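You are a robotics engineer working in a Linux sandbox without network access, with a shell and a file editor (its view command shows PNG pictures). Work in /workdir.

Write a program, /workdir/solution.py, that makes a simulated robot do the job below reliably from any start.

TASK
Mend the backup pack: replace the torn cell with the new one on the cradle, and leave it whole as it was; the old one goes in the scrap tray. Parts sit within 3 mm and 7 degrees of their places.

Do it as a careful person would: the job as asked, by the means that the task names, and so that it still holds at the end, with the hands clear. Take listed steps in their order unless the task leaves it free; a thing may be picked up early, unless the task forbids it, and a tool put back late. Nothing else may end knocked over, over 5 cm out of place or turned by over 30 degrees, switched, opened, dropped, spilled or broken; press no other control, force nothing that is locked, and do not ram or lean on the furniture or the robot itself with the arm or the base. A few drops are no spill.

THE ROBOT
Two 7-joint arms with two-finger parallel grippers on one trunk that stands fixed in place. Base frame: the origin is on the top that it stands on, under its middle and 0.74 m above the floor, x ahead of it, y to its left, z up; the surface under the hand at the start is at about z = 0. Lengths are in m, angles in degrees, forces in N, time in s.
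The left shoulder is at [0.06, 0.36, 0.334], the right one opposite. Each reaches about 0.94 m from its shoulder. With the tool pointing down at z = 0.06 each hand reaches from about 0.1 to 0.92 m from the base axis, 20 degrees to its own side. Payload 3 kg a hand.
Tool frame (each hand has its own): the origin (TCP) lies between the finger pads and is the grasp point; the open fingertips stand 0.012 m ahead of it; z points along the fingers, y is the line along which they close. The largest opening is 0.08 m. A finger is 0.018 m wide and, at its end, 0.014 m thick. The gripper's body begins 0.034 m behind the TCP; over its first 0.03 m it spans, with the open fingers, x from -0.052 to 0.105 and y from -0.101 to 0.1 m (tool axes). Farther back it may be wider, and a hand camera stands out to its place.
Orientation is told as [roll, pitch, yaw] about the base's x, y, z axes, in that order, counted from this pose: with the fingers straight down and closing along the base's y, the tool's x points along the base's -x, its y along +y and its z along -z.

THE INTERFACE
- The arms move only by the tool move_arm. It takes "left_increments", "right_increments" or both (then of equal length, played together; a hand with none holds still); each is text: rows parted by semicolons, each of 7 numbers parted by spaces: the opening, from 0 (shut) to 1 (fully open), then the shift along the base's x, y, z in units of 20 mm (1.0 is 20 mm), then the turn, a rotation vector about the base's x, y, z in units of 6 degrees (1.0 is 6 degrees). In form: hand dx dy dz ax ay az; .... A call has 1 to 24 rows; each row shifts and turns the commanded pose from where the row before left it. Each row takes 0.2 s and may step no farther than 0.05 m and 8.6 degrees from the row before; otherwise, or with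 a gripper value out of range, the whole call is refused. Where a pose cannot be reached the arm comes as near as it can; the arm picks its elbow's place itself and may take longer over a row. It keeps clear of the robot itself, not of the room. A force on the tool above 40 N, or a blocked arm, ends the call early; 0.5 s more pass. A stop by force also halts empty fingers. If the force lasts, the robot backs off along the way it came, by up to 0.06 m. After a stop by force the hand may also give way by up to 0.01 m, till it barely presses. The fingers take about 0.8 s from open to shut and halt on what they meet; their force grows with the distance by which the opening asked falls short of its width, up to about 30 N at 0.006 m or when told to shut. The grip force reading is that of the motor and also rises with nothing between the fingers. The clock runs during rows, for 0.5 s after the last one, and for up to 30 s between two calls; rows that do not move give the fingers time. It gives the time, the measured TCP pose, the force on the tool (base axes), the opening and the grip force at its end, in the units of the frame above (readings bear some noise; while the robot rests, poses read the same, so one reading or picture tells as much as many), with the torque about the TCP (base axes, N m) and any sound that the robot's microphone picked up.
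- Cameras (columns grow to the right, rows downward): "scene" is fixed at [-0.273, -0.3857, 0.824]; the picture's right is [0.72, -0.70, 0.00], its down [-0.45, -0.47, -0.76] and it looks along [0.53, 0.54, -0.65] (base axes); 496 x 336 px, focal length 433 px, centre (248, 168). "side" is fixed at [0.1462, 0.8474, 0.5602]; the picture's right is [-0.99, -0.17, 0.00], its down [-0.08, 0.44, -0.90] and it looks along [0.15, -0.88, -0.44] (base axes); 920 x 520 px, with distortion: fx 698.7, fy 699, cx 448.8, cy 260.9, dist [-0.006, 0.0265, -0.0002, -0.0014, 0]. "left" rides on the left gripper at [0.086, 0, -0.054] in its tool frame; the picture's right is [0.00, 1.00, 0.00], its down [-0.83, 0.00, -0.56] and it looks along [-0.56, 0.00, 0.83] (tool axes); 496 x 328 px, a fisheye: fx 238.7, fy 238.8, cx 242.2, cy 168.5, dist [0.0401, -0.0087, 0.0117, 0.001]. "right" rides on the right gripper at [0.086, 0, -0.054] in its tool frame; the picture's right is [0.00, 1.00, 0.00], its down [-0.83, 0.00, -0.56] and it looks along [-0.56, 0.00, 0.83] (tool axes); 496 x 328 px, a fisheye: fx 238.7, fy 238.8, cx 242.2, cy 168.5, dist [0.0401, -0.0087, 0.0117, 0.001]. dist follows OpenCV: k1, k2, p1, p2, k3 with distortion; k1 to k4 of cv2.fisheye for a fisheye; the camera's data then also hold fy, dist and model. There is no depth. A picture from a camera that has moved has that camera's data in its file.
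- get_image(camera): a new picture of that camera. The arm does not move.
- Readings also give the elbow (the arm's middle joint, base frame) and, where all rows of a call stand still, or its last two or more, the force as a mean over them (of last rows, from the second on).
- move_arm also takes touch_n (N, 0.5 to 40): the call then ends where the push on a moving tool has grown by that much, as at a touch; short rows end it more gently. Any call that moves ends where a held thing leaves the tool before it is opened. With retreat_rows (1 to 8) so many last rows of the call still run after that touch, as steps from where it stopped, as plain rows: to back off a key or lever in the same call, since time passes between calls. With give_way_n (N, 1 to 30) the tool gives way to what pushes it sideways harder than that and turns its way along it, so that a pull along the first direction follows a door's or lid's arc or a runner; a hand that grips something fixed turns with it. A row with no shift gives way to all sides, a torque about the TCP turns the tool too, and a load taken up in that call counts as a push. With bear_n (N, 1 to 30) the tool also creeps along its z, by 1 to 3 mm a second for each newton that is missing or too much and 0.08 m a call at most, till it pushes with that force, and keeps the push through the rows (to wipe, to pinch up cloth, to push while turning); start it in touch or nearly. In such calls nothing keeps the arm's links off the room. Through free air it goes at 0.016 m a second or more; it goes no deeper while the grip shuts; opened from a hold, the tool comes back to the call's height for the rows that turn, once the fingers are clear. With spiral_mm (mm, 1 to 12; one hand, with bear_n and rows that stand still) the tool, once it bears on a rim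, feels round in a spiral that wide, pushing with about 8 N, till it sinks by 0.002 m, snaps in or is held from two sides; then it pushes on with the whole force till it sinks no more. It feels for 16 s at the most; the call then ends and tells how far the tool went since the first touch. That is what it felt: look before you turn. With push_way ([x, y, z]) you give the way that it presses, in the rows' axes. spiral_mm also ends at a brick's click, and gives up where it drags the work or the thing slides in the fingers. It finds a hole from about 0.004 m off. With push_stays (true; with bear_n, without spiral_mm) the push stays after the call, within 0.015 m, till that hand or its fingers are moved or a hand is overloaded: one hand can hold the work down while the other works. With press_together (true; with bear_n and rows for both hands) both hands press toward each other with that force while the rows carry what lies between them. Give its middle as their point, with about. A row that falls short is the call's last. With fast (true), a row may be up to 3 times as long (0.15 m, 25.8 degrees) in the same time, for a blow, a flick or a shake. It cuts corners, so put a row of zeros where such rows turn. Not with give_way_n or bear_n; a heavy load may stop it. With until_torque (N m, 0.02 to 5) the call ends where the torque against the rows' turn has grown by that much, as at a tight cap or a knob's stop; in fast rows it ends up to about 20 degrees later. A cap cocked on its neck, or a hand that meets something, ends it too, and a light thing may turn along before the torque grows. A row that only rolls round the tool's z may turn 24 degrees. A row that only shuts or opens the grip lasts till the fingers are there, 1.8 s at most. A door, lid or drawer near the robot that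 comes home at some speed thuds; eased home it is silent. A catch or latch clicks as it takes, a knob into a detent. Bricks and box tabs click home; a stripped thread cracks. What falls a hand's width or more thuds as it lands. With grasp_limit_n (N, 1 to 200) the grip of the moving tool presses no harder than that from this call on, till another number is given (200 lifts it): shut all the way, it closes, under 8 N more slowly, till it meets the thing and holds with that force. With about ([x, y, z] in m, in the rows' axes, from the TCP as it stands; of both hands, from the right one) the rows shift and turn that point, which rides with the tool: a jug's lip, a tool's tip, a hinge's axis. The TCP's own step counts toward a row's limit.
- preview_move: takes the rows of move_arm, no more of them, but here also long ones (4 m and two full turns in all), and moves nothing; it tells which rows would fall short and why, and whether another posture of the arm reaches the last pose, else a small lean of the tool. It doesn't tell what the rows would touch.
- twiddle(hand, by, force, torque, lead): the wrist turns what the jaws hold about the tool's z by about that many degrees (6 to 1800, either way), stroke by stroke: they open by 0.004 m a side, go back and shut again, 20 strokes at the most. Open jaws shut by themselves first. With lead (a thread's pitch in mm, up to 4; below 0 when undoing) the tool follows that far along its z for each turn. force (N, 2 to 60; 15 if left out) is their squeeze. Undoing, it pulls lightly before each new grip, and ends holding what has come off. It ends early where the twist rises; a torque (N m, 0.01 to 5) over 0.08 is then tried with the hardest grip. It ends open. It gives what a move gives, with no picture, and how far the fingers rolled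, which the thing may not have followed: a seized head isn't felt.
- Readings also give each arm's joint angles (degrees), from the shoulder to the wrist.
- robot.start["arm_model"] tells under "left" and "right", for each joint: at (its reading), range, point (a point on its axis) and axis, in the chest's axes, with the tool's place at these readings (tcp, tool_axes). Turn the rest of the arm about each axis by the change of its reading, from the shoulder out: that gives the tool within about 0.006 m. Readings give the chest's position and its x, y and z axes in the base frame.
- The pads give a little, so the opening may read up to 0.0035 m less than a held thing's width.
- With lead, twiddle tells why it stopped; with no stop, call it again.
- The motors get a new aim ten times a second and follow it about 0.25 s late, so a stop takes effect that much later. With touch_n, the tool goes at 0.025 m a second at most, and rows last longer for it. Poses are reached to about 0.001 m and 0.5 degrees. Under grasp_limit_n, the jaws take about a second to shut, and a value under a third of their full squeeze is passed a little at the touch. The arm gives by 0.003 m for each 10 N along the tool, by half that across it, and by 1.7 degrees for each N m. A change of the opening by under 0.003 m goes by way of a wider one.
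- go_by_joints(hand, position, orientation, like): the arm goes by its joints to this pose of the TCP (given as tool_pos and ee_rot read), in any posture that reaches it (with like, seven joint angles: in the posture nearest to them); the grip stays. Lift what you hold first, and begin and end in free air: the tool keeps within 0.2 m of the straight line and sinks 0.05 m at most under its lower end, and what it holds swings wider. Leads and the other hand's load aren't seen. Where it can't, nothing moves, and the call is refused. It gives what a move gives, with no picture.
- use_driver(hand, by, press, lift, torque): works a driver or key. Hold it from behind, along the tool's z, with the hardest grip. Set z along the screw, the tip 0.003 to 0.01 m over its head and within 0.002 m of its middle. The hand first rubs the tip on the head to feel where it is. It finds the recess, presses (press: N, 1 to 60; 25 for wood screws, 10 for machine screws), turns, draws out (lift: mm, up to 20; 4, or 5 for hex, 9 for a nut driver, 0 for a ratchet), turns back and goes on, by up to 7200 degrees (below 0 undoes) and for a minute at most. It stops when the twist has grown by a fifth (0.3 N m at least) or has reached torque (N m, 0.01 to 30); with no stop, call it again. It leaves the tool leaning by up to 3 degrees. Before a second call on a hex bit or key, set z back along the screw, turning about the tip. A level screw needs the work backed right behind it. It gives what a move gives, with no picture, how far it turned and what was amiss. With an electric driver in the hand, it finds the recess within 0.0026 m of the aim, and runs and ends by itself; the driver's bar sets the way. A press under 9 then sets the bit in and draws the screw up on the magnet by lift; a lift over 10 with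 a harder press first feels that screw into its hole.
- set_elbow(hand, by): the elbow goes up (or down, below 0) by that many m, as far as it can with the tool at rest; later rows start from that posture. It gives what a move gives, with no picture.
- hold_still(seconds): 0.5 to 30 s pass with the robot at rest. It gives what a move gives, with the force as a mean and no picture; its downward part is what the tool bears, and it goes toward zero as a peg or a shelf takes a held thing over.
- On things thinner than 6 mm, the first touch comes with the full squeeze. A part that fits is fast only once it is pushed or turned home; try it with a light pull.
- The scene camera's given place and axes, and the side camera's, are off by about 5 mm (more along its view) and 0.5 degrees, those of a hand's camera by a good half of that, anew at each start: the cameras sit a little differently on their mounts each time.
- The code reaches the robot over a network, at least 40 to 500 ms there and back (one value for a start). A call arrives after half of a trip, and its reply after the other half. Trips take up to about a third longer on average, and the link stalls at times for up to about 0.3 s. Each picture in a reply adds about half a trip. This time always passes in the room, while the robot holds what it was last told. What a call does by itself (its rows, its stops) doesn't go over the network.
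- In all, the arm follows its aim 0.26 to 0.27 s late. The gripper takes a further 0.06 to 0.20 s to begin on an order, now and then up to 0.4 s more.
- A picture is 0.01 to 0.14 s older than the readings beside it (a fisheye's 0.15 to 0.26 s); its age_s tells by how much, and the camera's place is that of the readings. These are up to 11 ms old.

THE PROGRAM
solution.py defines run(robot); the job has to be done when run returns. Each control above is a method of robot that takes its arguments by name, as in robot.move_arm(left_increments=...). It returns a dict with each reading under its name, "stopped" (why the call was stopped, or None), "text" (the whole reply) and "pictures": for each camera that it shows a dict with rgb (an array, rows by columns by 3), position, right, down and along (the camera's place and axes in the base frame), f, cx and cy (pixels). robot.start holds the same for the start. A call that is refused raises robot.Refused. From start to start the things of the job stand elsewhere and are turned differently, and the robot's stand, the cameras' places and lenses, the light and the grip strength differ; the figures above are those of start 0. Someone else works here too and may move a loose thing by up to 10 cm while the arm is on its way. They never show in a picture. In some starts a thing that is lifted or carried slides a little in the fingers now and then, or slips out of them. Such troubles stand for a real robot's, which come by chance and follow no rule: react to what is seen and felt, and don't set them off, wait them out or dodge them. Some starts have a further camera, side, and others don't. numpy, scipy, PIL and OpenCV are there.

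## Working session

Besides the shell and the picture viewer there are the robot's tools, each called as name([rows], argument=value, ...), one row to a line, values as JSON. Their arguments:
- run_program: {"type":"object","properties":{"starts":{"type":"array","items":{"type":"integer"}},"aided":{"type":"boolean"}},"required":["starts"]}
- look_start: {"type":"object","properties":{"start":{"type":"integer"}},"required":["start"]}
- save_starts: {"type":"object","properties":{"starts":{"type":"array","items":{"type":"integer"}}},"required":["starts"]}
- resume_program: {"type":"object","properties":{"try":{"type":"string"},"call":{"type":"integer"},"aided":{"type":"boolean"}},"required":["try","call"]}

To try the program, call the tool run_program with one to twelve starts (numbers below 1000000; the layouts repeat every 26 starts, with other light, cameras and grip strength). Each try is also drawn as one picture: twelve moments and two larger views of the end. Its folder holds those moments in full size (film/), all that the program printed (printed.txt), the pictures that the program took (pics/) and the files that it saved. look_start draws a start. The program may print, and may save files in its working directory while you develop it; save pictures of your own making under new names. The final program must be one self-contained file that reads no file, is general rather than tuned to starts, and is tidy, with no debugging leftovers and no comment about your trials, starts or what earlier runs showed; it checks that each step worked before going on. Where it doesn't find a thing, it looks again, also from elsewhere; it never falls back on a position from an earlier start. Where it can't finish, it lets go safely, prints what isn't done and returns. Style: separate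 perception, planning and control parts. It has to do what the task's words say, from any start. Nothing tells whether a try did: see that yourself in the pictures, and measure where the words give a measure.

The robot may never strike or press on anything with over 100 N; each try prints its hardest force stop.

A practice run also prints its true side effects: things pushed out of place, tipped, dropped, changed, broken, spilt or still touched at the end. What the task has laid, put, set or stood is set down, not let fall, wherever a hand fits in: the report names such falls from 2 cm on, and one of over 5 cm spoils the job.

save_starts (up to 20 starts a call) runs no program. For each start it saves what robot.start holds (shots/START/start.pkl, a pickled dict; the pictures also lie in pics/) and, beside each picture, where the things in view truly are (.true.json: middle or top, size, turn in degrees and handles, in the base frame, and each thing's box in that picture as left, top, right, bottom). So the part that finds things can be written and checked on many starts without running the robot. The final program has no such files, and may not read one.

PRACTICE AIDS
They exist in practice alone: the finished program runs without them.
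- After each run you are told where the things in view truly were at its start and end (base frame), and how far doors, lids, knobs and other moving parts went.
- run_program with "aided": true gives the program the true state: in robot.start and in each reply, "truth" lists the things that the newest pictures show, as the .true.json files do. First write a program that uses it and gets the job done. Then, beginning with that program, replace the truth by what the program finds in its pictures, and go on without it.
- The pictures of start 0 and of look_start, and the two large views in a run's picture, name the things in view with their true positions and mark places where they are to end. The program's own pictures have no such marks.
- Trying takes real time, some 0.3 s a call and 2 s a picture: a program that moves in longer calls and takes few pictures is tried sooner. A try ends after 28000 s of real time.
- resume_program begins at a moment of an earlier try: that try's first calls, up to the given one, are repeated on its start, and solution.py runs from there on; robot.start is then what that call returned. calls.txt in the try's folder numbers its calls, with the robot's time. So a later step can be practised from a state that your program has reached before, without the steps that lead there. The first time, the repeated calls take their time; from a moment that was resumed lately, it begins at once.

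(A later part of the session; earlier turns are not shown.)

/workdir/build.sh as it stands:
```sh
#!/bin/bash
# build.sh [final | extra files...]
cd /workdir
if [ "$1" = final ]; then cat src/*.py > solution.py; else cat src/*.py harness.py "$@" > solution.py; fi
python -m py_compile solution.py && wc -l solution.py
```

```bash
cd /workdir
cat > lg.sh <<'EOF'
#!/bin/bash
# lg.sh run : condensed log
grep -E "\*\*|!!|preview|LOOK.*TRUE .|fit |measure_hold|= (sits_home|push_home|calibrate|find_torn|choose)|> (move|set_aside|find_again)|END|Error" /workdir/runs/$1/log.txt | sed -E 's/ +/ /g; s/ r\[[^]]*\]//' | cut -c1-${2:-170}
EOF
chmod +x lg.sh; ./lg.sh 009_start0 | grep -v "fit (v[0-9]*,v" | sed -n 1,125p
```

```text
 1.2 #1 . l n3 p[569.8, 298.7, 418.7] F[-0.7, 0.9, -1.0] w79.9 ** left joints allow a turn about the tool's z of: [210.0, -110.0]
 2.8 #2 . r n5 p[542.6, -151.5, 417.6] F[0.6, -0.4, 0.6] w80.1 ** right joints allow a turn about the tool's z of: [90.0, -230.0]
 3.6 #3 . r n1 p[542.6, -151.5, 417.4] F[1.0, -1.0, -0.7] w80.1 ** right joints allow a turn about the tool's z of: [90.0, -230.0]
 12.5 #7 . l n1 p[569.9, 298.6, 418.5] F[0.8, -0.2, 0.4] w79.9 ** left joints allow a turn about the tool's z of: [210.0, -110.0]
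 17.4 #9 . l n12 p[419.3, 57.4, 359.3] F[0.4, 0.6, -1.0] w79.9 ** left joints allow a turn about the tool's z of: [230.0, -80.0]
 20.2 #11 . l n10 p[358.7, -160.2, 349.7] F[-0.3, 0.1, 0.7] w79.9 ** left joints allow a turn about the tool's z of: [290.0, -80.0]
 24.8 #13 . l n14 p[294.8, 16.4, 153.6] F[0.2, -0.5, 0.2] w79.9 ** left joints allow a turn about the tool's z of: [250.0, -70.0]
 24.8 #14 LOOK v2 TRUE pack lid [0.298, 0.02, 0.049] y-90.0 t0
 28.6 #15 . l n15 p[290.4, 11.8, 145.0] F[-0.2, 0.5, -0.1] w79.9 ** left joints allow a turn about the tool's z of: [170.0, -150.0]
 28.6 #16 LOOK v3 TRUE pack lid [0.298, 0.02, 0.049] y-90.0 t0
 32.2 #17 . l n14 p[293.2, 14.1, 148.3] F[0.6, -0.6, 0.2] w79.9 ** left joints allow a turn about the tool's z of: [110.0, -220.0]
 32.2 #18 LOOK v4 TRUE pack lid [0.298, 0.02, 0.049] y-90.0 t0
 32.2 #18 = calibrate((v2,v3,v4), lid) -> [297.9 20.1 79.0|0.0 0.0 89.9]
 34.9 #19 . l n9 p[294.1, 12.7, 419.1] F[-0.1, -0.3, 0.0] w79.9 ** left joints allow a turn about the tool's z of: [140.0, -280.0]
 46.1 #24 . r n1 p[-226.1, -770.2, 420.1] F[0.3, -1.0, -0.7] w80.1 ** right joints allow a turn about the tool's z of: [120.0, -210.0]
 56.8 #28 . r n12 p[420.9, -58.7, 360.6] F[0.4, -0.6, 0.3] w80.1 ** right joints allow a turn about the tool's z of: [80.0, -230.0]
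 59.6 #30 . r n10 p[361.9, 158.7, 347.5] F[0.7, 0.1, -0.5] w80.1 ** right joints allow a turn about the tool's z of: [80.0, -290.0]
 64.0 #32 . r n13 p[294.6, 18.3, 149.8] F[0.7, 0.2, 0.6] w80.1 ** right joints allow a turn about the tool's z of: [70.0, -250.0]
 64.0 #33 LOOK v7 TRUE pack lid [0.298, 0.02, 0.049] y-90.0 t0
 68.0 #34 . r n16 p[295.8, 18.2, 149.0] F[-0.6, 0.0, -0.2] w80.1 ** right joints allow a turn about the tool's z of: [150.0, -170.0]
 68.0 #35 LOOK v8 TRUE pack lid [0.298, 0.02, 0.049] y-90.0 t0
 71.5 #36 . r n14 p[296.4, 16.8, 149.7] F[0.1, 0.3, -1.0] w80.1 ** right joints allow a turn about the tool's z of: [210.0, -110.0]
 71.5 #37 LOOK v9 TRUE pack lid [0.298, 0.02, 0.049] y-90.0 t0
 71.5 #37 = calibrate((v7,v8,v9), lid) -> [298.0 20.2 79.0|0.0 0.0 89.6]
 71.5 #37 > move(lid, ., .)
 71.5 #38 = choose_grip(lid, .) -> hold[0.0 0.0 0.0|0.0 0.0 0.0]
 78.1 #39 . r n15 p[299.6, 18.4, 129.1] F[-0.6, -0.7, 0.2] w80.1 ** right joints allow a turn about the tool's z of: [150.0, -180.0]
 78.1 #40 LOOK v10 TRUE pack lid [0.298, 0.02, 0.049] y-90.0 t0
 78.1 #40 fit (v10) lid n=1 [297.9 20.2 79.0|0.0 0.0 89.7] share 0.89 like 1.00
 79.9 #41 . r n3 p[299.7, 18.3, 129.2] F[-0.5, -0.3, 0.3] w28.2 ** right joints allow a turn about the tool's z of: [150.0, -180.0]
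 81.1 #42 . r n3 p[297.6, 20.4, 99.7] F[0.6, -1.4, 0.2] w28.2 ** right joints allow a turn about the tool's z of: [160.0, -220.0]
 83.1 #43 . r n7 T p[297.5, 19.8, 80.8] F[0.2, -0.2, -1.5] w28.2 ** right joints allow a turn about the tool's z of: [190.0, -220.0]
 84.7 #44 . r n3 p[297.6, 20.5, 80.6] F[-0.3, 0.6, 0.3] w13.8 ** right joints allow a turn about the tool's z of: [190.0, -220.0] | heard: pop
 86.3 #45 . r n5 p[296.4, 19.7, 96.8] F[0.1, 0.4, -0.5] w13.8 ** right joints allow a turn about the tool's z of: [190.0, -220.0]
 87.5 #46 . r n3 p[296.8, 20.8, 125.0] F[-0.6, 1.4, -1.0] w13.8 ** right joints allow a turn about the tool's z of: [150.0, -180.0]
 87.5 #47 LOOK v11 TRUE pack lid [0.297, 0.021, 0.093] y-90.0 t0
 87.5 #47 fit (v11) lid n=50 [297.0 21.1 123.0|0.4 -0.2 89.4] share 0.83 like 1.00
 87.5 #47 = measure_hold(v11, lid, [-0.3 0.0 -1.6|0.0 -0.2 -0.0]) -> [0.3 -0.2 -2.0|0.3 -0.3 -0.2] cpu 1.6
 93.3 #49 . r n14 p[341.7, 260.2, 118.3] F[1.1, 0.3, -1.3] w13.8 ** right joints allow a turn about the tool's z of: [170.0, -210.0]
 93.3 #50 LOOK v12 TRUE pack lid [0.342, 0.26, 0.086] y-90.0 t1
 93.3 #50 fit (v12) lid n=50 [342.0 260.5 116.2|-0.1 0.0 89.4] share 0.73 like 1.00
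 93.3 #50 = measure_hold(v12, lid, [0.3 -0.2 -2.0|0.3 -0.3 -0.2]) -> [0.3 -0.3 -2.1|0.4 -0.3 -0.3] cpu 1.4
 96.0 #51 . r n3 p[338.2, 260.1, 101.3] F[0.2, 0.2, -1.9] w13.8 ** right joints allow a turn about the tool's z of: [170.0, -210.0]
 98.3 #52 . r n8 T p[338.9, 258.4, 72.3] F[0.0, 0.7, -1.5] w13.8 ** right joints allow a turn about the tool's z of: [170.0, -210.0]
 99.9 #53 . r n9 T p[338.4, 258.8, 67.4] F[0.0, -0.2, -1.1] w13.8 ** right joints allow a turn about the tool's z of: [170.0, -210.0] | stopped in row 5 (right hand): TOU
 101.3 #54 . r n3 p[338.5, 258.8, 67.4] F[-0.4, 0.2, -0.2] w27.6 ** right joints allow a turn about the tool's z of: [170.0, -210.0]
 102.9 #55 . r n5 p[337.4, 259.0, 83.9] F[-0.6, -0.5, -0.2] w27.6 ** right joints allow a turn about the tool's z of: [170.0, -210.0]
 104.1 #56 . r n3 p[337.1, 259.2, 118.8] F[0.1, 0.0, 0.5] w27.6 ** right joints allow a turn about the tool's z of: [170.0, -210.0]
 104.1 #56 > move(board, ., .)
 104.1 #57 = choose_grip(board, .) -> hold[0.0 0.0 0.0|0.0 0.0 0.0]
 107.8 #58 . r n10 p[299.8, 20.2, 107.1] F[0.6, 0.3, -0.2] w79.4 ** right joints allow a turn about the tool's z of: [150.0, -220.0]
 107.8 #59 LOOK v13 TRUE protection board [0.298, 0.02, 0.05] y-90.0 t0
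 107.8 #59 fit (v13) board n=1 [298.0 19.9 56.0|0.0 0.0 89.5] share 0.63 like 1.00
 109.6 #60 . r n3 p[299.9, 20.2, 107.0] F[0.1, -0.4, 0.2] w38.5 ** right joints allow a turn about the tool's z of: [150.0, -220.0]
 110.8 #61 . r n3 p[296.8, 19.7, 77.8] F[-0.5, 0.1, -1.0] w38.5 ** right joints allow a turn about the tool's z of: [190.0, -220.0]
 111.6 #62 . r n1 p[298.2, 19.7, 78.1] F[-0.3, 0.3, 0.8] w38.5 ** right joints allow a turn about the tool's z of: [190.0, -220.0]
 113.7 #63 . r n7 T p[297.7, 20.0, 56.3] F[-0.5, 0.6, -0.6] w38.5 ** right joints allow a turn about the tool's z of: [190.0, -220.0]
 115.5 #64 . r n3 p[297.7, 20.0, 56.1] F[0.2, -1.1, 0.1] w23.3 ** right joints allow a turn about the tool's z of: [190.0, -220.0] | heard: pop
 117.3 #65 . r n6 p[296.7, 20.6, 73.1] F[0.0, 0.4, -0.7] w23.3 ** right joints allow a turn about the tool's z of: [190.0, -220.0]
 118.5 #66 . r n3 p[296.7, 19.9, 101.4] F[-0.3, -0.7, -1.0] w23.3 ** right joints allow a turn about the tool's z of: [160.0, -220.0]
 118.5 #67 LOOK v14 TRUE protection board [0.297, 0.02, 0.095] y-90.0 t0
 118.5 #67 fit (v14) board n=50 [296.6 20.2 100.8|0.1 -0.1 89.4] share 0.84 like 1.00
 118.5 #67 = measure_hold(v14, board, [-0.1 0.0 -0.1|0.0 -0.2 -0.0]) -> [0.3 0.1 -0.6|0.0 -0.3 0.1] cpu 1.7
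 123.0 #69 . r n9 p[173.9, 0.7, 64.9] F[0.8, 0.3, -0.9] w23.3 ** right joints allow a turn about the tool's z of: [180.0, -240.0]
 123.0 #70 LOOK v15 TRUE protection board [0.174, 0.001, 0.058] y-90.0 t0
 123.0 #70 fit (v15) board n=50 [173.8 0.9 64.3|0.1 -0.1 89.4] share 0.90 like 0.92
 123.0 #70 = measure_hold(v15, board, [0.3 0.1 -0.6|0.0 -0.3 0.1]) -> [0.2 0.1 -0.6|-0.0 -0.2 0.1] cpu 1.7
 125.9 #71 . r n2 p[175.2, -0.4, 51.3] F[0.0, 0.9, -1.2] w23.3 ** right joints allow a turn about the tool's z of: [180.0, -240.0]
 128.1 #72 . r n8 T p[176.9, -1.5, 25.1] F[-0.5, -0.2, 0.7] w23.3 ** right joints allow a turn about the tool's z of: [180.0, -240.0]
 130.1 #73 . r n9 T p[176.5, -0.8, 15.4] F[-0.5, -0.4, 0.3] w23.3 ** right joints allow a turn about the tool's z of: [190.0, -240.0] | stopped in row 7 (right hand): TOU
 131.8 #74 . r n3 p[176.9, -1.0, 15.6] F[0.6, 0.0, 0.7] w37.3 ** right joints allow a turn about the tool's z of: [190.0, -240.0]
 133.4 #75 . r n5 p[177.0, 0.4, 30.9] F[-0.4, -0.3, -0.2] w37.3 ** right joints allow a turn about the tool's z of: [180.0, -240.0]
 134.6 #76 . r n3 p[175.3, -0.6, 64.7] F[-0.1, 0.6, 0.0] w37.3 ** right joints allow a turn about the tool's z of: [180.0, -240.0]
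 134.6 #76 > move(near clip, ., .)
 134.6 #77 = choose_grip(near clip, .) -> hold[0.0 0.0 0.0|0.0 0.0 0.0]
 137.1 #78 . r n5 p[273.3, 20.4, 89.1] F[0.7, -0.8, -0.3] w79.7 ** right joints allow a turn about the tool's z of: [150.0, -220.0]
 137.1 #79 LOOK v16 TRUE cell clip [0.276, 0.02, 0.032] y-90.0 t0
 137.1 #79 fit (v16) near clip n=1 [275.7 20.3 40.0|0.0 0.0 89.5] share 0.92 like 1.00
 139.1 #80 . r n3 p[272.6, 19.8, 89.0] F[0.1, -1.0, 0.2] w25.7 ** right joints allow a turn about the tool's z of: [150.0, -220.0]
 140.3 #81 . r n3 p[278.0, 19.6, 62.0] F[-0.7, 0.5, 0.2] w25.7 ** right joints allow a turn about the tool's z of: [190.0, -220.0]
 141.1 #82 . r n1 p[276.4, 21.0, 62.3] F[-0.5, -0.1, -0.1] w25.7 ** right joints allow a turn about the tool's z of: [190.0, -230.0]
 143.1 #83 . r n7 T p[277.7, 22.3, 40.9] F[0.7, 0.2, 0.5] w25.7 ** right joints allow a turn about the tool's z of: [190.0, -230.0]
 144.7 #84 . r n3 p[276.0, 21.7, 41.0] F[-5.6, -0.4, 1.4] w11.3 ** right joints allow a turn about the tool's z of: [190.0, -230.0]
 146.3 #85 . r n5 p[277.6, 20.9, 57.3] F[1.0, -0.5, 0.4] w11.3 ** right joints allow a turn about the tool's z of: [190.0, -230.0] | heard: pop
 147.6 #86 . r n3 p[278.4, 21.6, 88.9] F[-1.0, 0.4, -0.2] w11.3 ** right joints allow a turn about the tool's z of: [150.0, -220.0]
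 147.6 #87 LOOK v17 TRUE cell clip [0.278, 0.02, 0.08] y-90.0 t0
 147.6 #87 fit (v17) near clip n=50 [278.2 20.4 89.4|-0.2 0.9 89.2] share 0.88 like 0.94
 147.6 #87 = measure_hold(v17, near clip, [-1.4 0.0 -1.0|0.0 -0.4 0.0]) -> [-1.2 0.1 0.5|-0.0 0.6 -0.2]
 152.1 #89 . r n13 p[370.4, -178.2, 64.9] F[-0.1, 0.3, -0.2] w11.3 ** right joints allow a turn about the tool's z of: [230.0, -200.0]
 152.1 #90 LOOK v18 TRUE cell clip [0.37, -0.179, 0.056] y-90.0 t1
 152.1 #90 fit (v18) near clip n=50 [370.2 -179.3 65.2|0.1 0.0 89.3] share 0.93 like 0.92
 152.1 #90 = measure_hold(v18, near clip, [-1.2 0.1 0.5|-0.0 0.6 -0.2]) -> [-1.1 0.2 0.3|0.0 0.5 -0.2]
 154.2 #91 . r n3 p[370.4, -179.8, 47.3] F[-0.1, -0.1, 0.0] w11.3 ** right joints allow a turn about the tool's z of: [230.0, -200.0]
 156.5 #92 . r n8 T p[371.7, -179.2, 18.5] F[0.2, 0.8, -0.4] w11.3 ** right joints allow a turn about the tool's z of: [230.0, -200.0]
 157.8 #93 . r n9 T p[371.2, -180.6, 15.4] F[0.4, -0.6, -0.4] w11.3 ** right joints allow a turn about the tool's z of: [230.0, -200.0] | stopped in row 4 (right hand): T
 159.2 #94 . r n3 p[371.2, -179.4, 15.5] F[-0.4, -0.4, -0.1] w25.4 ** right joints allow a turn about the tool's z of: [230.0, -200.0]
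 160.8 #95 . r n5 p[372.1, -181.0, 31.8] F[0.8, 0.4, 1.1] w25.4 ** right joints allow a turn about the tool's z of: [230.0, -200.0]
 162.0 #96 . r n3 p[372.1, -179.4, 66.4] F[-0.5, -0.2, 0.1] w25.4 ** right joints allow a turn about the tool's z of: [230.0, -200.0]
 162.0 #96 > move(far clip, ., .)
 162.0 #97 = choose_grip(far clip, .) -> hold[0.0 0.0 0.0|0.0 0.0 0.0]
 165.0 #98 . r n8 p[320.5, 20.2, 87.9] F[-0.3, -0.2, 0.4] w79.6 ** right joints allow a turn about the tool's z of: [190.0, -220.0]
 165.0 #99 LOOK v19 TRUE cell clip [0.32, 0.02, 0.032] y-90.0 t0
 165.0 #99 fit (v19) far clip n=1 [320.1 20.7 40.0|0.0 0.0 89.6] share 0.89 like 1.00
 166.8 #100 . r n3 p[320.5, 20.2, 87.7] F[-0.2, 0.4, -0.3] w26.3 ** right joints allow a turn about the tool's z of: [190.0, -220.0]
 168.0 #101 . r n3 p[320.3, 20.1, 64.3] F[0.8, 0.0, -0.5] w26.3 ** right joints allow a turn about the tool's z of: [200.0, -220.0]
 170.2 #102 . r n8 T p[320.2, 20.5, 41.0] F[-0.6, -0.4, -0.2] w26.3 ** right joints allow a turn about the tool's z of: [200.0, -220.0]
 171.7 #103 . r n3 p[319.9, 20.7, 40.0] F[-1.4, 1.3, 0.3] w11.4 ** right joints allow a turn about the tool's z of: [200.0, -220.0]
 173.3 #104 . r n5 p[321.4, 20.0, 55.2] F[-0.5, -0.1, 0.1] w11.4 ** right joints allow a turn about the tool's z of: [200.0, -220.0] | heard: pop
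 174.5 #105 . r n3 p[321.6, 19.0, 87.3] F[-0.7, 0.0, -0.1] w11.4 ** right joints allow a turn about the tool's z of: [200.0, -220.0]
 174.5 #106 LOOK v20 TRUE cell clip [0.322, 0.019, 0.08] y-90.0 t0
 174.5 #106 fit (v20) far clip n=50 [321.4 17.8 89.3|0.2 0.3 89.4] share 0.78 like 0.94
 174.5 #106 = measure_hold(v20, far clip, [-0.0 0.0 0.0|0.0 0.1 -0.0]) -> [-1.2 0.2 2.0|0.0 0.4 -0.1]
 180.1 #108 . r n17 p[444.5, -200.6, 62.5] F[-0.3, 0.6, 0.0] w11.4 ** right joints allow a turn about the tool's z of: [230.0, -190.0]
 180.1 #109 LOOK v21 TRUE cell clip [0.444, -0.201, 0.055] y-90.0 t1
 180.1 #109 fit (v21) far clip n=50 [444.3 -200.9 64.2|-0.0 -0.1 89.5] share 0.84 like 1.00
 180.1 #109 = measure_hold(v21, far clip, [-1.2 0.2 2.0|0.0 0.4 -0.1]) -> [-0.3 0.2 1.7|-0.0 0.5 -0.2]
 182.2 #110 . r n3 p[445.3, -199.5, 45.6] F[1.2, 0.4, 0.5] w11.4 ** right joints allow a turn about the tool's z of: [230.0, -190.0]
 184.4 #111 . r n8 T p[446.7, -198.1, 19.8] F[-0.6, 0.1, 0.3] w11.4 ** right joints allow a turn about the tool's z of: [230.0, -190.0]
 186.0 #112 . r n9 T p[446.6, -197.9, 13.6] F[0.6, 0.4, -0.3] w11.4 ** right joints allow a turn about the tool's z of: [230.0, -190.0] | stopped in row 5 (right hand): T
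 187.4 #113 . r n3 p[446.6, -197.9, 13.6] F[0.0, -0.2, -0.6] w25.2 ** right joints allow a turn about the tool's z of: [230.0, -190.0]
 189.0 #114 . r n5 p[447.2, -197.9, 29.9] F[-0.1, -0.5, -0.1] w25.2 ** right joints allow a turn about the tool's z of: [230.0, -190.0]
 190.2 #115 . r n3 p[446.8, -198.8, 62.8] F[0.3, 0.7, 0.7] w25.2 ** right joints allow a turn about the tool's z of: [230.0, -190.0]
 194.7 #116 . r n19 p[347.9, 62.9, 84.7] F[-0.4, -0.3, -0.2] w25.2 ** right joints allow a turn about the tool's z of: [90.0, -290.0]
 196.7 #118 . r n6 p[347.8, -27.6, 83.4] F[-0.5, 0.6, -0.4] w25.2 ** right joints allow a turn about the tool's z of: [100.0, -290.0]
 196.7 #119 = find_torn_slot((v22,v23), torn cell, pack) -> [297.8 4.2 17.0|0.0 0.0 -0.4]
```

View /workdir/runs/009_start0/film.png

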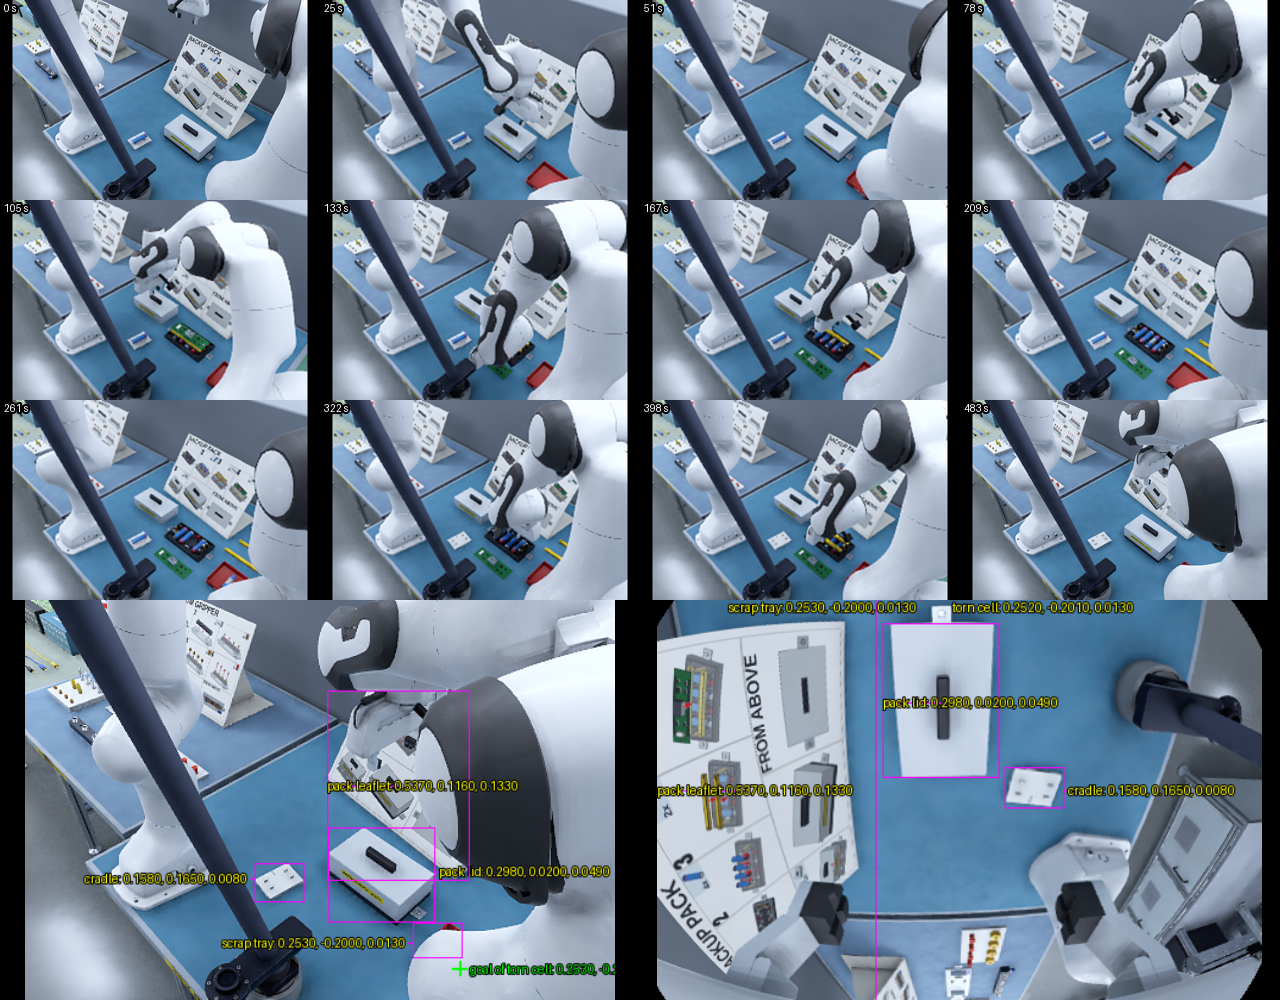

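```bash
cd /workdir && wc -l src/*.py harness.py dev.py && cat build.sh lg.sh harness.py
```

```text
  204 src/a_geometry.py
   95 src/b_things.py
  209 src/c_vision.py
  161 src/d_search.py
  195 src/e_planning.py
  109 src/f_control.py
  431 src/g_task.py
   68 harness.py
   46 dev.py
 1518 total
#!/bin/bash
# build.sh [final | extra files...]
cd /workdir
if [ "$1" = final ]; then cat src/*.py > solution.py; else cat src/*.py harness.py "$@" > solution.py; fi
python -m py_compile solution.py && wc -l solution.py
#!/bin/bash
# lg.sh run : condensed log
grep -E "\*\*|!!|preview|LOOK.*TRUE .|fit |measure_hold|= (sits_home|push_home|calibrate|find_torn|choose)|> (move|set_aside|find_again)|END|Error" /workdir/runs/$1/log.txt | sed -E 's/ +/ /g; s/ r\[[^]]*\]//' | cut -c1-${2:-170}


# ---------------- DEV HARNESS ----------------
import pickle as _pk, traceback as _tb, time as _tm, inspect as _ins
_LOG=open('log.txt','w'); _S=dict(n=0,call=0,clock=0,depth=0,job=None)
def _f(x):
    if isinstance(x,np.ndarray) and x.shape==(4,4): return '[%.1f %.1f %.1f|%.1f %.1f %.1f]'%(*(x[:3,3]*1000),*angles_of(x))
    if isinstance(x,(Thing,Arm)): return x.name
    if isinstance(x,View): return 'v%d'%x.n
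    if isinstance(x,Load): return 'hold'+_f(x.hold)
    if isinstance(x,(float,np.floating)): return '%.4g'%x
    if isinstance(x,(list,tuple)): return '('+','.join(map(_f,x[:6]))+')'
    if callable(x): return '.'
    return str(x)[:60]
def _log(t): _LOG.write('%6.1f #%d %s%s\n'%(_S['clock'],_S['call'],' '*_S['depth'],t)); _LOG.flush()
def _wrap(fn,name,pre=True,skip=0):
    def w(*a,**k):
        d=name+'('+', '.join(map(_f,a[skip:]))+')'
        if pre: _log('> '+d)
        _S['depth']+=1; t=_tm.process_time()
        try: r=fn(*a,**k)
        except Exception as e:
            if not getattr(e,'_l',0): _log('!! %s in %s: %s'%(type(e).__name__,name,e)); e._l=1
            raise
        finally: _S['depth']-=1
        t=_tm.process_time()-t
        if r is not None or not pre: _log('= '+(name if pre else d)+' -> '+_f(r)+(' cpu %.1f'%t if t>1 and not pre else ''))
        return r
    return w
for _n in 'use find_again is_still_there pick_up set_down push_home seat sits_home park put_in_tray move set_aside stand_clear get_ready'.split(): setattr(Job,_n,_wrap(getattr(Job,_n),_n,True,1))
Job.choose_grip=_wrap(Job.choose_grip,'choose_grip',False,1)
for _n in 'search measure_hold calibrate find_torn_slot'.split(): globals()[_n]=_wrap(globals()[_n],_n,False)
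_bf=best_fit
def best_fit(views,thing,guesses,*a,**k):
    r=_bf(views,thing,guesses,*a,**k)
    p=r if r is not None else (guesses[0] if guesses else None)
    if p is not None: _log('fit %s %s n=%d %s share %.2f like %.2f'%(_f(views),thing.name,len(guesses),_f(r),fit_outline(views,thing.solids,p,LYING,()).share,likeness(views,thing,p)))
    return r
class _Robot:
    def __init__(s,r): s.r=r; s.start=r.start; s.Refused=r.Refused
    def __getattr__(s,name):
        def call(**k):
            d=getattr(s.r,name)(**k); _S['call']+=1; _S['clock']=d.get('clock',_S['clock']); s.last=d
            h='left' if 'left_increments' in k or 'left' in (k.get('hand'),k.get('camera')) else 'right'
            ex=[l for l in d['text'].split('\n') if not l.startswith(('left_','right_','chest','clock','stops so','hardest press of base, trunk or arm so far: 0 ','truth'))]
            if name=='preview_move':
                if 'fall short' in d['text']: _log('preview: '+d['text'][:200])
            elif name!='get_image':
                _log('. %s n%d %s p%s r%s F%s w%.1f %s'%(h[0],k.get(h+'_increments','').count(';')+1,'T' if 'touch_n' in k else '',np.round(np.array(d[h+'_tool_pos'])*1000,1).tolist(),d[h+'_ee_rot'],d[h+'_wrist_force'],d[h+'_gripper_width']*1000,('** '+' | '.join(ex).replace("the force on the tool changed by as much as was asked; the commanded pose now lies on the row's line, as far along as the tool got",'TOUCH')[:330]) if ex else ''))
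            return d
        return call
_look=Arm.look
def _look2(s):
    v=_look(s); v.n=_S['n']; _S['n']+=1; d=s.robot.last; j=_S['job']
    pic=dict(d['pictures'][s.name]); pic['rgb']=cv2.imencode('.png',pic['rgb'])[1]
    _pk.dump(dict(pic=pic,hand=v.hand,w=v.opening,arm=s.name,mount=s.camera.mount,white=s.camera.white,truth=d.get('truth'),call=_S['call'],poses={t.name:t.pose for t in j.scene.things},seats={t.name:t.seat for t in j.scene.things}),open('v%03d.pkl'%v.n,'wb'))
    tr=''
    if d.get('truth'): tr=' TRUE '+'; '.join('%s %s y%s t%s'%(t['name'],t['centre'],t['yaw'],t['tilt']) for t in d['truth'] if 'centre' in t and np.linalg.norm(np.array(t['centre'][:2])-v.hand[:2,3])<0.012)
    _log('LOOK v%d%s'%(v.n,tr)); return v
Arm.look=_look2
_init=Job.__init__
def _init2(s,r): _S['job']=s; _init(s,r)
Job.__init__=_init2
_run=run
def run(robot):
    try: _run(_Robot(robot))
    except Exception: _log(_tb.format_exc()); print(_tb.format_exc()[-700:])
    _log('END cpu %.0f'%_tm.process_time())
```

```bash
cd /workdir && cat src/a_geometry.py src/b_things.py
```

```text
"""Mends the backup pack: swaps its torn cell for the new one and closes it again.

The file has five parts: geometry, perception, planning, control and the task itself.
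Lengths are in m, angles in degrees, forces in N. A pose is a 4 x 4 matrix in the base frame.
A part's frame has x along its length and z up. A hand's frame lies at the TCP and, with the
fingers straight down, has z up, y along the closing line and the camera on its -x side.
"""
import itertools
import re
from contextlib import suppress
from dataclasses import dataclass
from functools import partial

import cv2
import numpy as np
from scipy import ndimage
from scipy.optimize import least_squares
from scipy.spatial.transform import Rotation


# ======================================================================================
# Geometry
# ======================================================================================

def make_pose(position=(0, 0, 0), roll=0.0, pitch=0.0, yaw=0.0):
    pose = np.eye(4)
    pose[:3, :3] = Rotation.from_euler("xyz", [roll, pitch, yaw], degrees=True).as_matrix()
    pose[:3, 3] = position
    return pose


def nudge(step):
    """The pose of a small step: a shift in mm, then a rotation vector in degrees."""
    pose = np.eye(4)
    pose[:3, :3] = cv2.Rodrigues(np.radians(np.asarray(step[3:], float)))[0]
    pose[:3, 3] = np.asarray(step[:3]) / 1000
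    return pose


def inverse(pose):
    result = np.eye(4)
    result[:3, :3] = pose[:3, :3].T
    result[:3, 3] = -pose[:3, :3].T @ pose[:3, 3]
    return result


def transform(pose, points):
    return np.asarray(points, float) @ pose[:3, :3].T + pose[:3, 3]


def shifted(pose, shift):
    result = pose.copy()
    result[:3, 3] += shift
    return result


def raised(pose, by):
    return shifted(pose, (0, 0, by))


def at_height(pose, z):
    return raised(pose, z - pose[2, 3])


def unit(vectors):
    return vectors / np.maximum(np.linalg.norm(vectors, axis=-1, keepdims=True), 1e-12)


def wrapped(angle, middle=0.0):
    return (angle - middle + 180) % 360 - 180 + middle


def yaw_of(pose):
    return float(np.degrees(np.arctan2(pose[1, 0], pose[0, 0])))


def tilt_of(pose):
    return float(np.degrees(np.arccos(np.clip(pose[2, 2], -1, 1))))


def angles_of(pose):
    return Rotation.from_matrix(pose[:3, :3]).as_euler("xyz", degrees=True)


def distance(a, b):
    return float(np.linalg.norm(a[:3, 3] - b[:3, 3]))


def turn_between(a, b):
    """The rotation vector about the base's axes that takes pose a to pose b."""
    return Rotation.from_matrix(b[:3, :3] @ a[:3, :3].T).as_rotvec(degrees=True)


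def angle_between(a, b):
    return float(np.linalg.norm(turn_between(a, b)))


def spaced(start, end, spacing, margin=0.0):
    """Points along a line, leaving out a margin at both of its ends."""
    start, end = np.asarray(start, float), np.asarray(end, float)
    length = np.linalg.norm(end - start)
    if length <= 2 * margin:
        return np.zeros((0, 3))
    shares = np.linspace(margin, length - margin, max(4, int(length / spacing))) / length
    return start + shares[:, None] * (end - start)


class Box:
    def __init__(self, size, centre=(0, 0, 0), colour=None):
        self.half = np.array(size) / 2
        self.centre = np.array(centre, float)
        self.colour = colour

    def gap(self, points):
        """How far the points lie outside; below 0 inside."""
        beyond = np.abs(points - self.centre) - self.half
        return np.linalg.norm(np.maximum(beyond, 0), axis=-1) + np.minimum(beyond.max(-1), 0)

    def edges(self):
        """Each edge's two ends, and the outward normals of the two faces that meet in it."""
        axes = np.eye(3)
        for k, s, t in itertools.product(range(3), (-1, 1), (-1, 1)):
            first, second = s * axes[(k + 1) % 3], t * axes[(k + 2) % 3]
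            middle = self.centre + (first + second) * self.half
            yield middle - axes[k] * self.half, middle + axes[k] * self.half, first, second

    def surface(self, spacing=0.015):
        lines = [np.linspace(-1, 1, 2 + int(2 * half / spacing)) for half in self.half]
        lattice = np.array(list(itertools.product(*lines)))
        return self.centre + lattice[np.abs(lattice).max(1) == 1] * self.half

    def outline(self, eye):
        """Points on the silhouette seen from the eye, the ways along it and the ways inward."""
        points, ways = [np.zeros((0, 3))], [np.zeros((0, 3))]
        for a, b, first, second in self.edges():
            if (first @ (eye - a) > 0) != (second @ (eye - a) > 0):
                points.append(spaced(a, b, 0.003, margin=0.0025))
                ways.append(np.tile(unit(b - a), (len(points[-1]), 1)))
        return np.vstack(points), np.vstack(ways), unit(self.centre - np.vstack(points))

    def face(self, eye):
        """Points spread over the top, for telling its colour."""
        shares = np.array(list(itertools.product(np.linspace(-0.85, 0.85, 9), np.linspace(-0.6, 0.6, 4), [1])))
        return self.centre + shares * self.half

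    def hides(self, eye, points, margin=0.0):
        """Whether the box stands between the eye and each point."""
        rays = points - eye
        rays = np.where(np.abs(rays) < 1e-9, 1e-9, rays)
        low = (self.centre - self.half - margin - eye) / rays
        high = (self.centre + self.half + margin - eye) / rays
        enter, leave = np.minimum(low, high).max(-1), np.maximum(low, high).min(-1)
        return (enter < leave) & (enter < 1) & (leave > 0)


class Rod(Box):
    """A cylinder along x. For gaps, the box round it stands in."""

    def __init__(self, length, diameter, centre=(0, 0, 0), colour=None):
        super().__init__((length, diameter, diameter), centre, colour)

    def arc(self, end, middle):
        angles = middle + np.linspace(-1.1, 1.1, 12)
        points = np.c_[np.full(12, end), np.cos(angles), np.sin(angles)] * self.half
        return points + self.centre, np.c_[np.zeros(12), -np.sin(angles), np.cos(angles)]

    def outline(self, eye):
        eye = eye - self.centre
        facing = np.arctan2(eye[2], eye[1])
        spread = np.arccos(min(1.0, self.half[1] / np.hypot(eye[1], eye[2])))
        pieces = []
        for side in (-1, 1):
            tip = np.array([1, np.cos(facing + side * spread), np.sin(facing + side * spread)]) * self.half
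            flank = spaced(tip * (-1, 1, 1), tip, 0.002, margin=0.002) + self.centre
            pieces.append((flank, np.tile([1.0, 0, 0], (len(flank), 1))))
            pieces.append(self.arc(side, facing + np.pi * (side * eye[0] > self.half[0])))
        points, ways = map(np.vstack, zip(*pieces))
        return points, ways, unit(self.centre - points)

    def face(self, eye):
        angles = np.arctan2(eye[2], eye[1]) + np.array([-0.6, -0.2, 0.2, 0.6])
        shares = [(x, np.cos(a), np.sin(a)) for x in np.linspace(-0.6, 0.6, 7) for a in angles]
        return self.centre + np.array(shares) * self.half

    def hides(self, eye, points, margin=0.0):
        return np.zeros(len(points), bool)


class Band(Rod):
    """A ring printed round a rod."""

    def outline(self, eye):
        facing = np.arctan2(eye[2], eye[1])
        points, ways = map(np.vstack, zip(self.arc(-1, facing), self.arc(1, facing)))
        return points, ways, unit((self.centre - points) * (1, 0, 0))


class Capsule:
    def __init__(self, start, end, radius):
        self.start, self.span, self.radius = np.array(start, float), np.subtract(end, start), radius

    def gap(self, points):
        share = np.clip((points - self.start) @ self.span / (self.span @ self.span), 0, 1)
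        return np.linalg.norm(points - self.start - share[:, None] * self.span, axis=-1) - self.radius


# ======================================================================================
# The things of the job
# ======================================================================================

LID_Z, BOARD_Z, CLIP_Z, CELL_Z = 0.079, 0.056, 0.040, 0.017  # their origins' heights in the pack
CLIP_OFFSETS = (0.022, -0.022)                               # across the pack, from its middle
CELL_OFFSETS = (-0.048, -0.016, 0.016, 0.048)                # along it
CONTACT_X = 0.036                                            # from a cell's middle to its contacts
TRAY_FLOOR_Z = 0.004


@dataclass(eq=False)
class Thing:
    """A thing's shape and what is known of its place."""
    name: str
    solids: list                # the first is its body
    rest_z: float = 0.0         # height of its origin where it lies on the bench
    rest_pitch: float = 0.0
    width: float = 0.0          # between the fingers
    grip_z: float = 0.0         # height of the TCP over its origin
    pose: np.ndarray = None
    seat: np.ndarray = None     # where it belongs in the pack

    def __post_init__(self):
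        self.surface = np.vstack([solid.surface() for solid in self.solids])
        self.round = isinstance(self.solids[0], Rod)

    def is_in_seat(self, pose):
        return self.seat is not None and distance(pose, self.seat) < 0.008

    def gap(self, points):
        local = transform(inverse(self.pose), points)
        return np.min([solid.gap(local) for solid in self.solids], 0)


def new_lid():
    shell = Box((0.1814, 0.1054, 0.0498), (0, 0, -0.0401), "white")
    handle = Box((0.0687, 0.0132, 0.0165), (0, 0, -0.005), "black")
    return Thing("lid", [shell, handle], rest_z=0.065, width=0.014)


def new_board():
    plate = Box((0.1574, 0.0515, 0.001), (0, 0, -0.0135), "green")
    heat_sink = Box((0.031, 0.023, 0.0145), (0, 0, -0.00575))
    fin_tops = Box((0.032, 0.024, 0.0001), (0, 0, 0.002), "white")
    socket_top = Box((0.0113, 0.022, 0.0001), (0.0604, 0, -0.0066), "white")
    return Thing("board", [plate, heat_sink, fin_tops, socket_top], rest_z=0.015, width=0.024)


def new_clip(name):
    return Thing(name, [Box((0.1507, 0.0113, 0.0112), (0, 0, -0.0077), "yellow")], rest_z=0.0133, width=0.012)


def new_cell(name, colour="blue"):
    """A cell's x points to its plus end, which has the red ring."""
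    sleeve = Rod(0.0649, 0.0183, (-0.0004, 0, 0), colour)
    ring = Band(0.0036, 0.0183, (0.0245, 0, 0), "red")
    return Thing(name, [sleeve, ring], rest_z=0.0091, width=0.018, grip_z=0.008)


def new_pack():
    """The pack's lower half with its cells, and its two rows of posts."""
    posts = [Box((0.01, 0.054, 0.046), (x, 0, 0.023)) for x in (-0.071, 0.071)]
    return Thing("pack", [Box((0.182, 0.106, 0.026), (0, 0, 0.013)), Box((0.23, 0.026, 0.008), (0, 0, 0.004)), *posts])


def new_tray():
    return Thing("scrap tray", [Box((0.12, 0.11, 0.025), (0, 0, 0.0125), "red")])


def new_cradle():
    """The cradle's plate with the cell that lies on it."""
    return Thing("cradle", [Box((0.08, 0.06, 0.008), (0, 0, 0.004), "white"), Rod(0.0649, 0.0183, (0, 0, CELL_Z), "blue")])


def new_leaflet():
    """The leaflet's origin is the middle of its foot, and its x runs up the leaning sheet."""
    sheet = Box((0.3, 0.42, 0.003), (0.15, 0, 0), "white")
    return Thing("leaflet", [sheet], rest_z=0.0045, rest_pitch=-60.0)


def finger_boxes(opening):
    """Both fingers in the hand's frame: the pad, and the shank that slants out to the body."""
    steps = (((0.018, 0.014, 0.022), 0.007, -0.001), ((0.019, 0.019, 0.012), 0.0125, 0.014),
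             ((0.021, 0.019, 0.014), 0.0185, 0.027))
    return [Box(size, (0, side * (opening / 2 + y), z)) for side in (-1, 1) for size, y, z in steps]


def levelled(thing, pose):
    """A round thing's pose, rolled about its length till z is as upright as can be."""
    if not thing.round:
        return pose
    return make_pose(pose[:3, 3], 0, -np.degrees(np.arcsin(np.clip(pose[2, 0], -1, 1))), yaw_of(pose))
```

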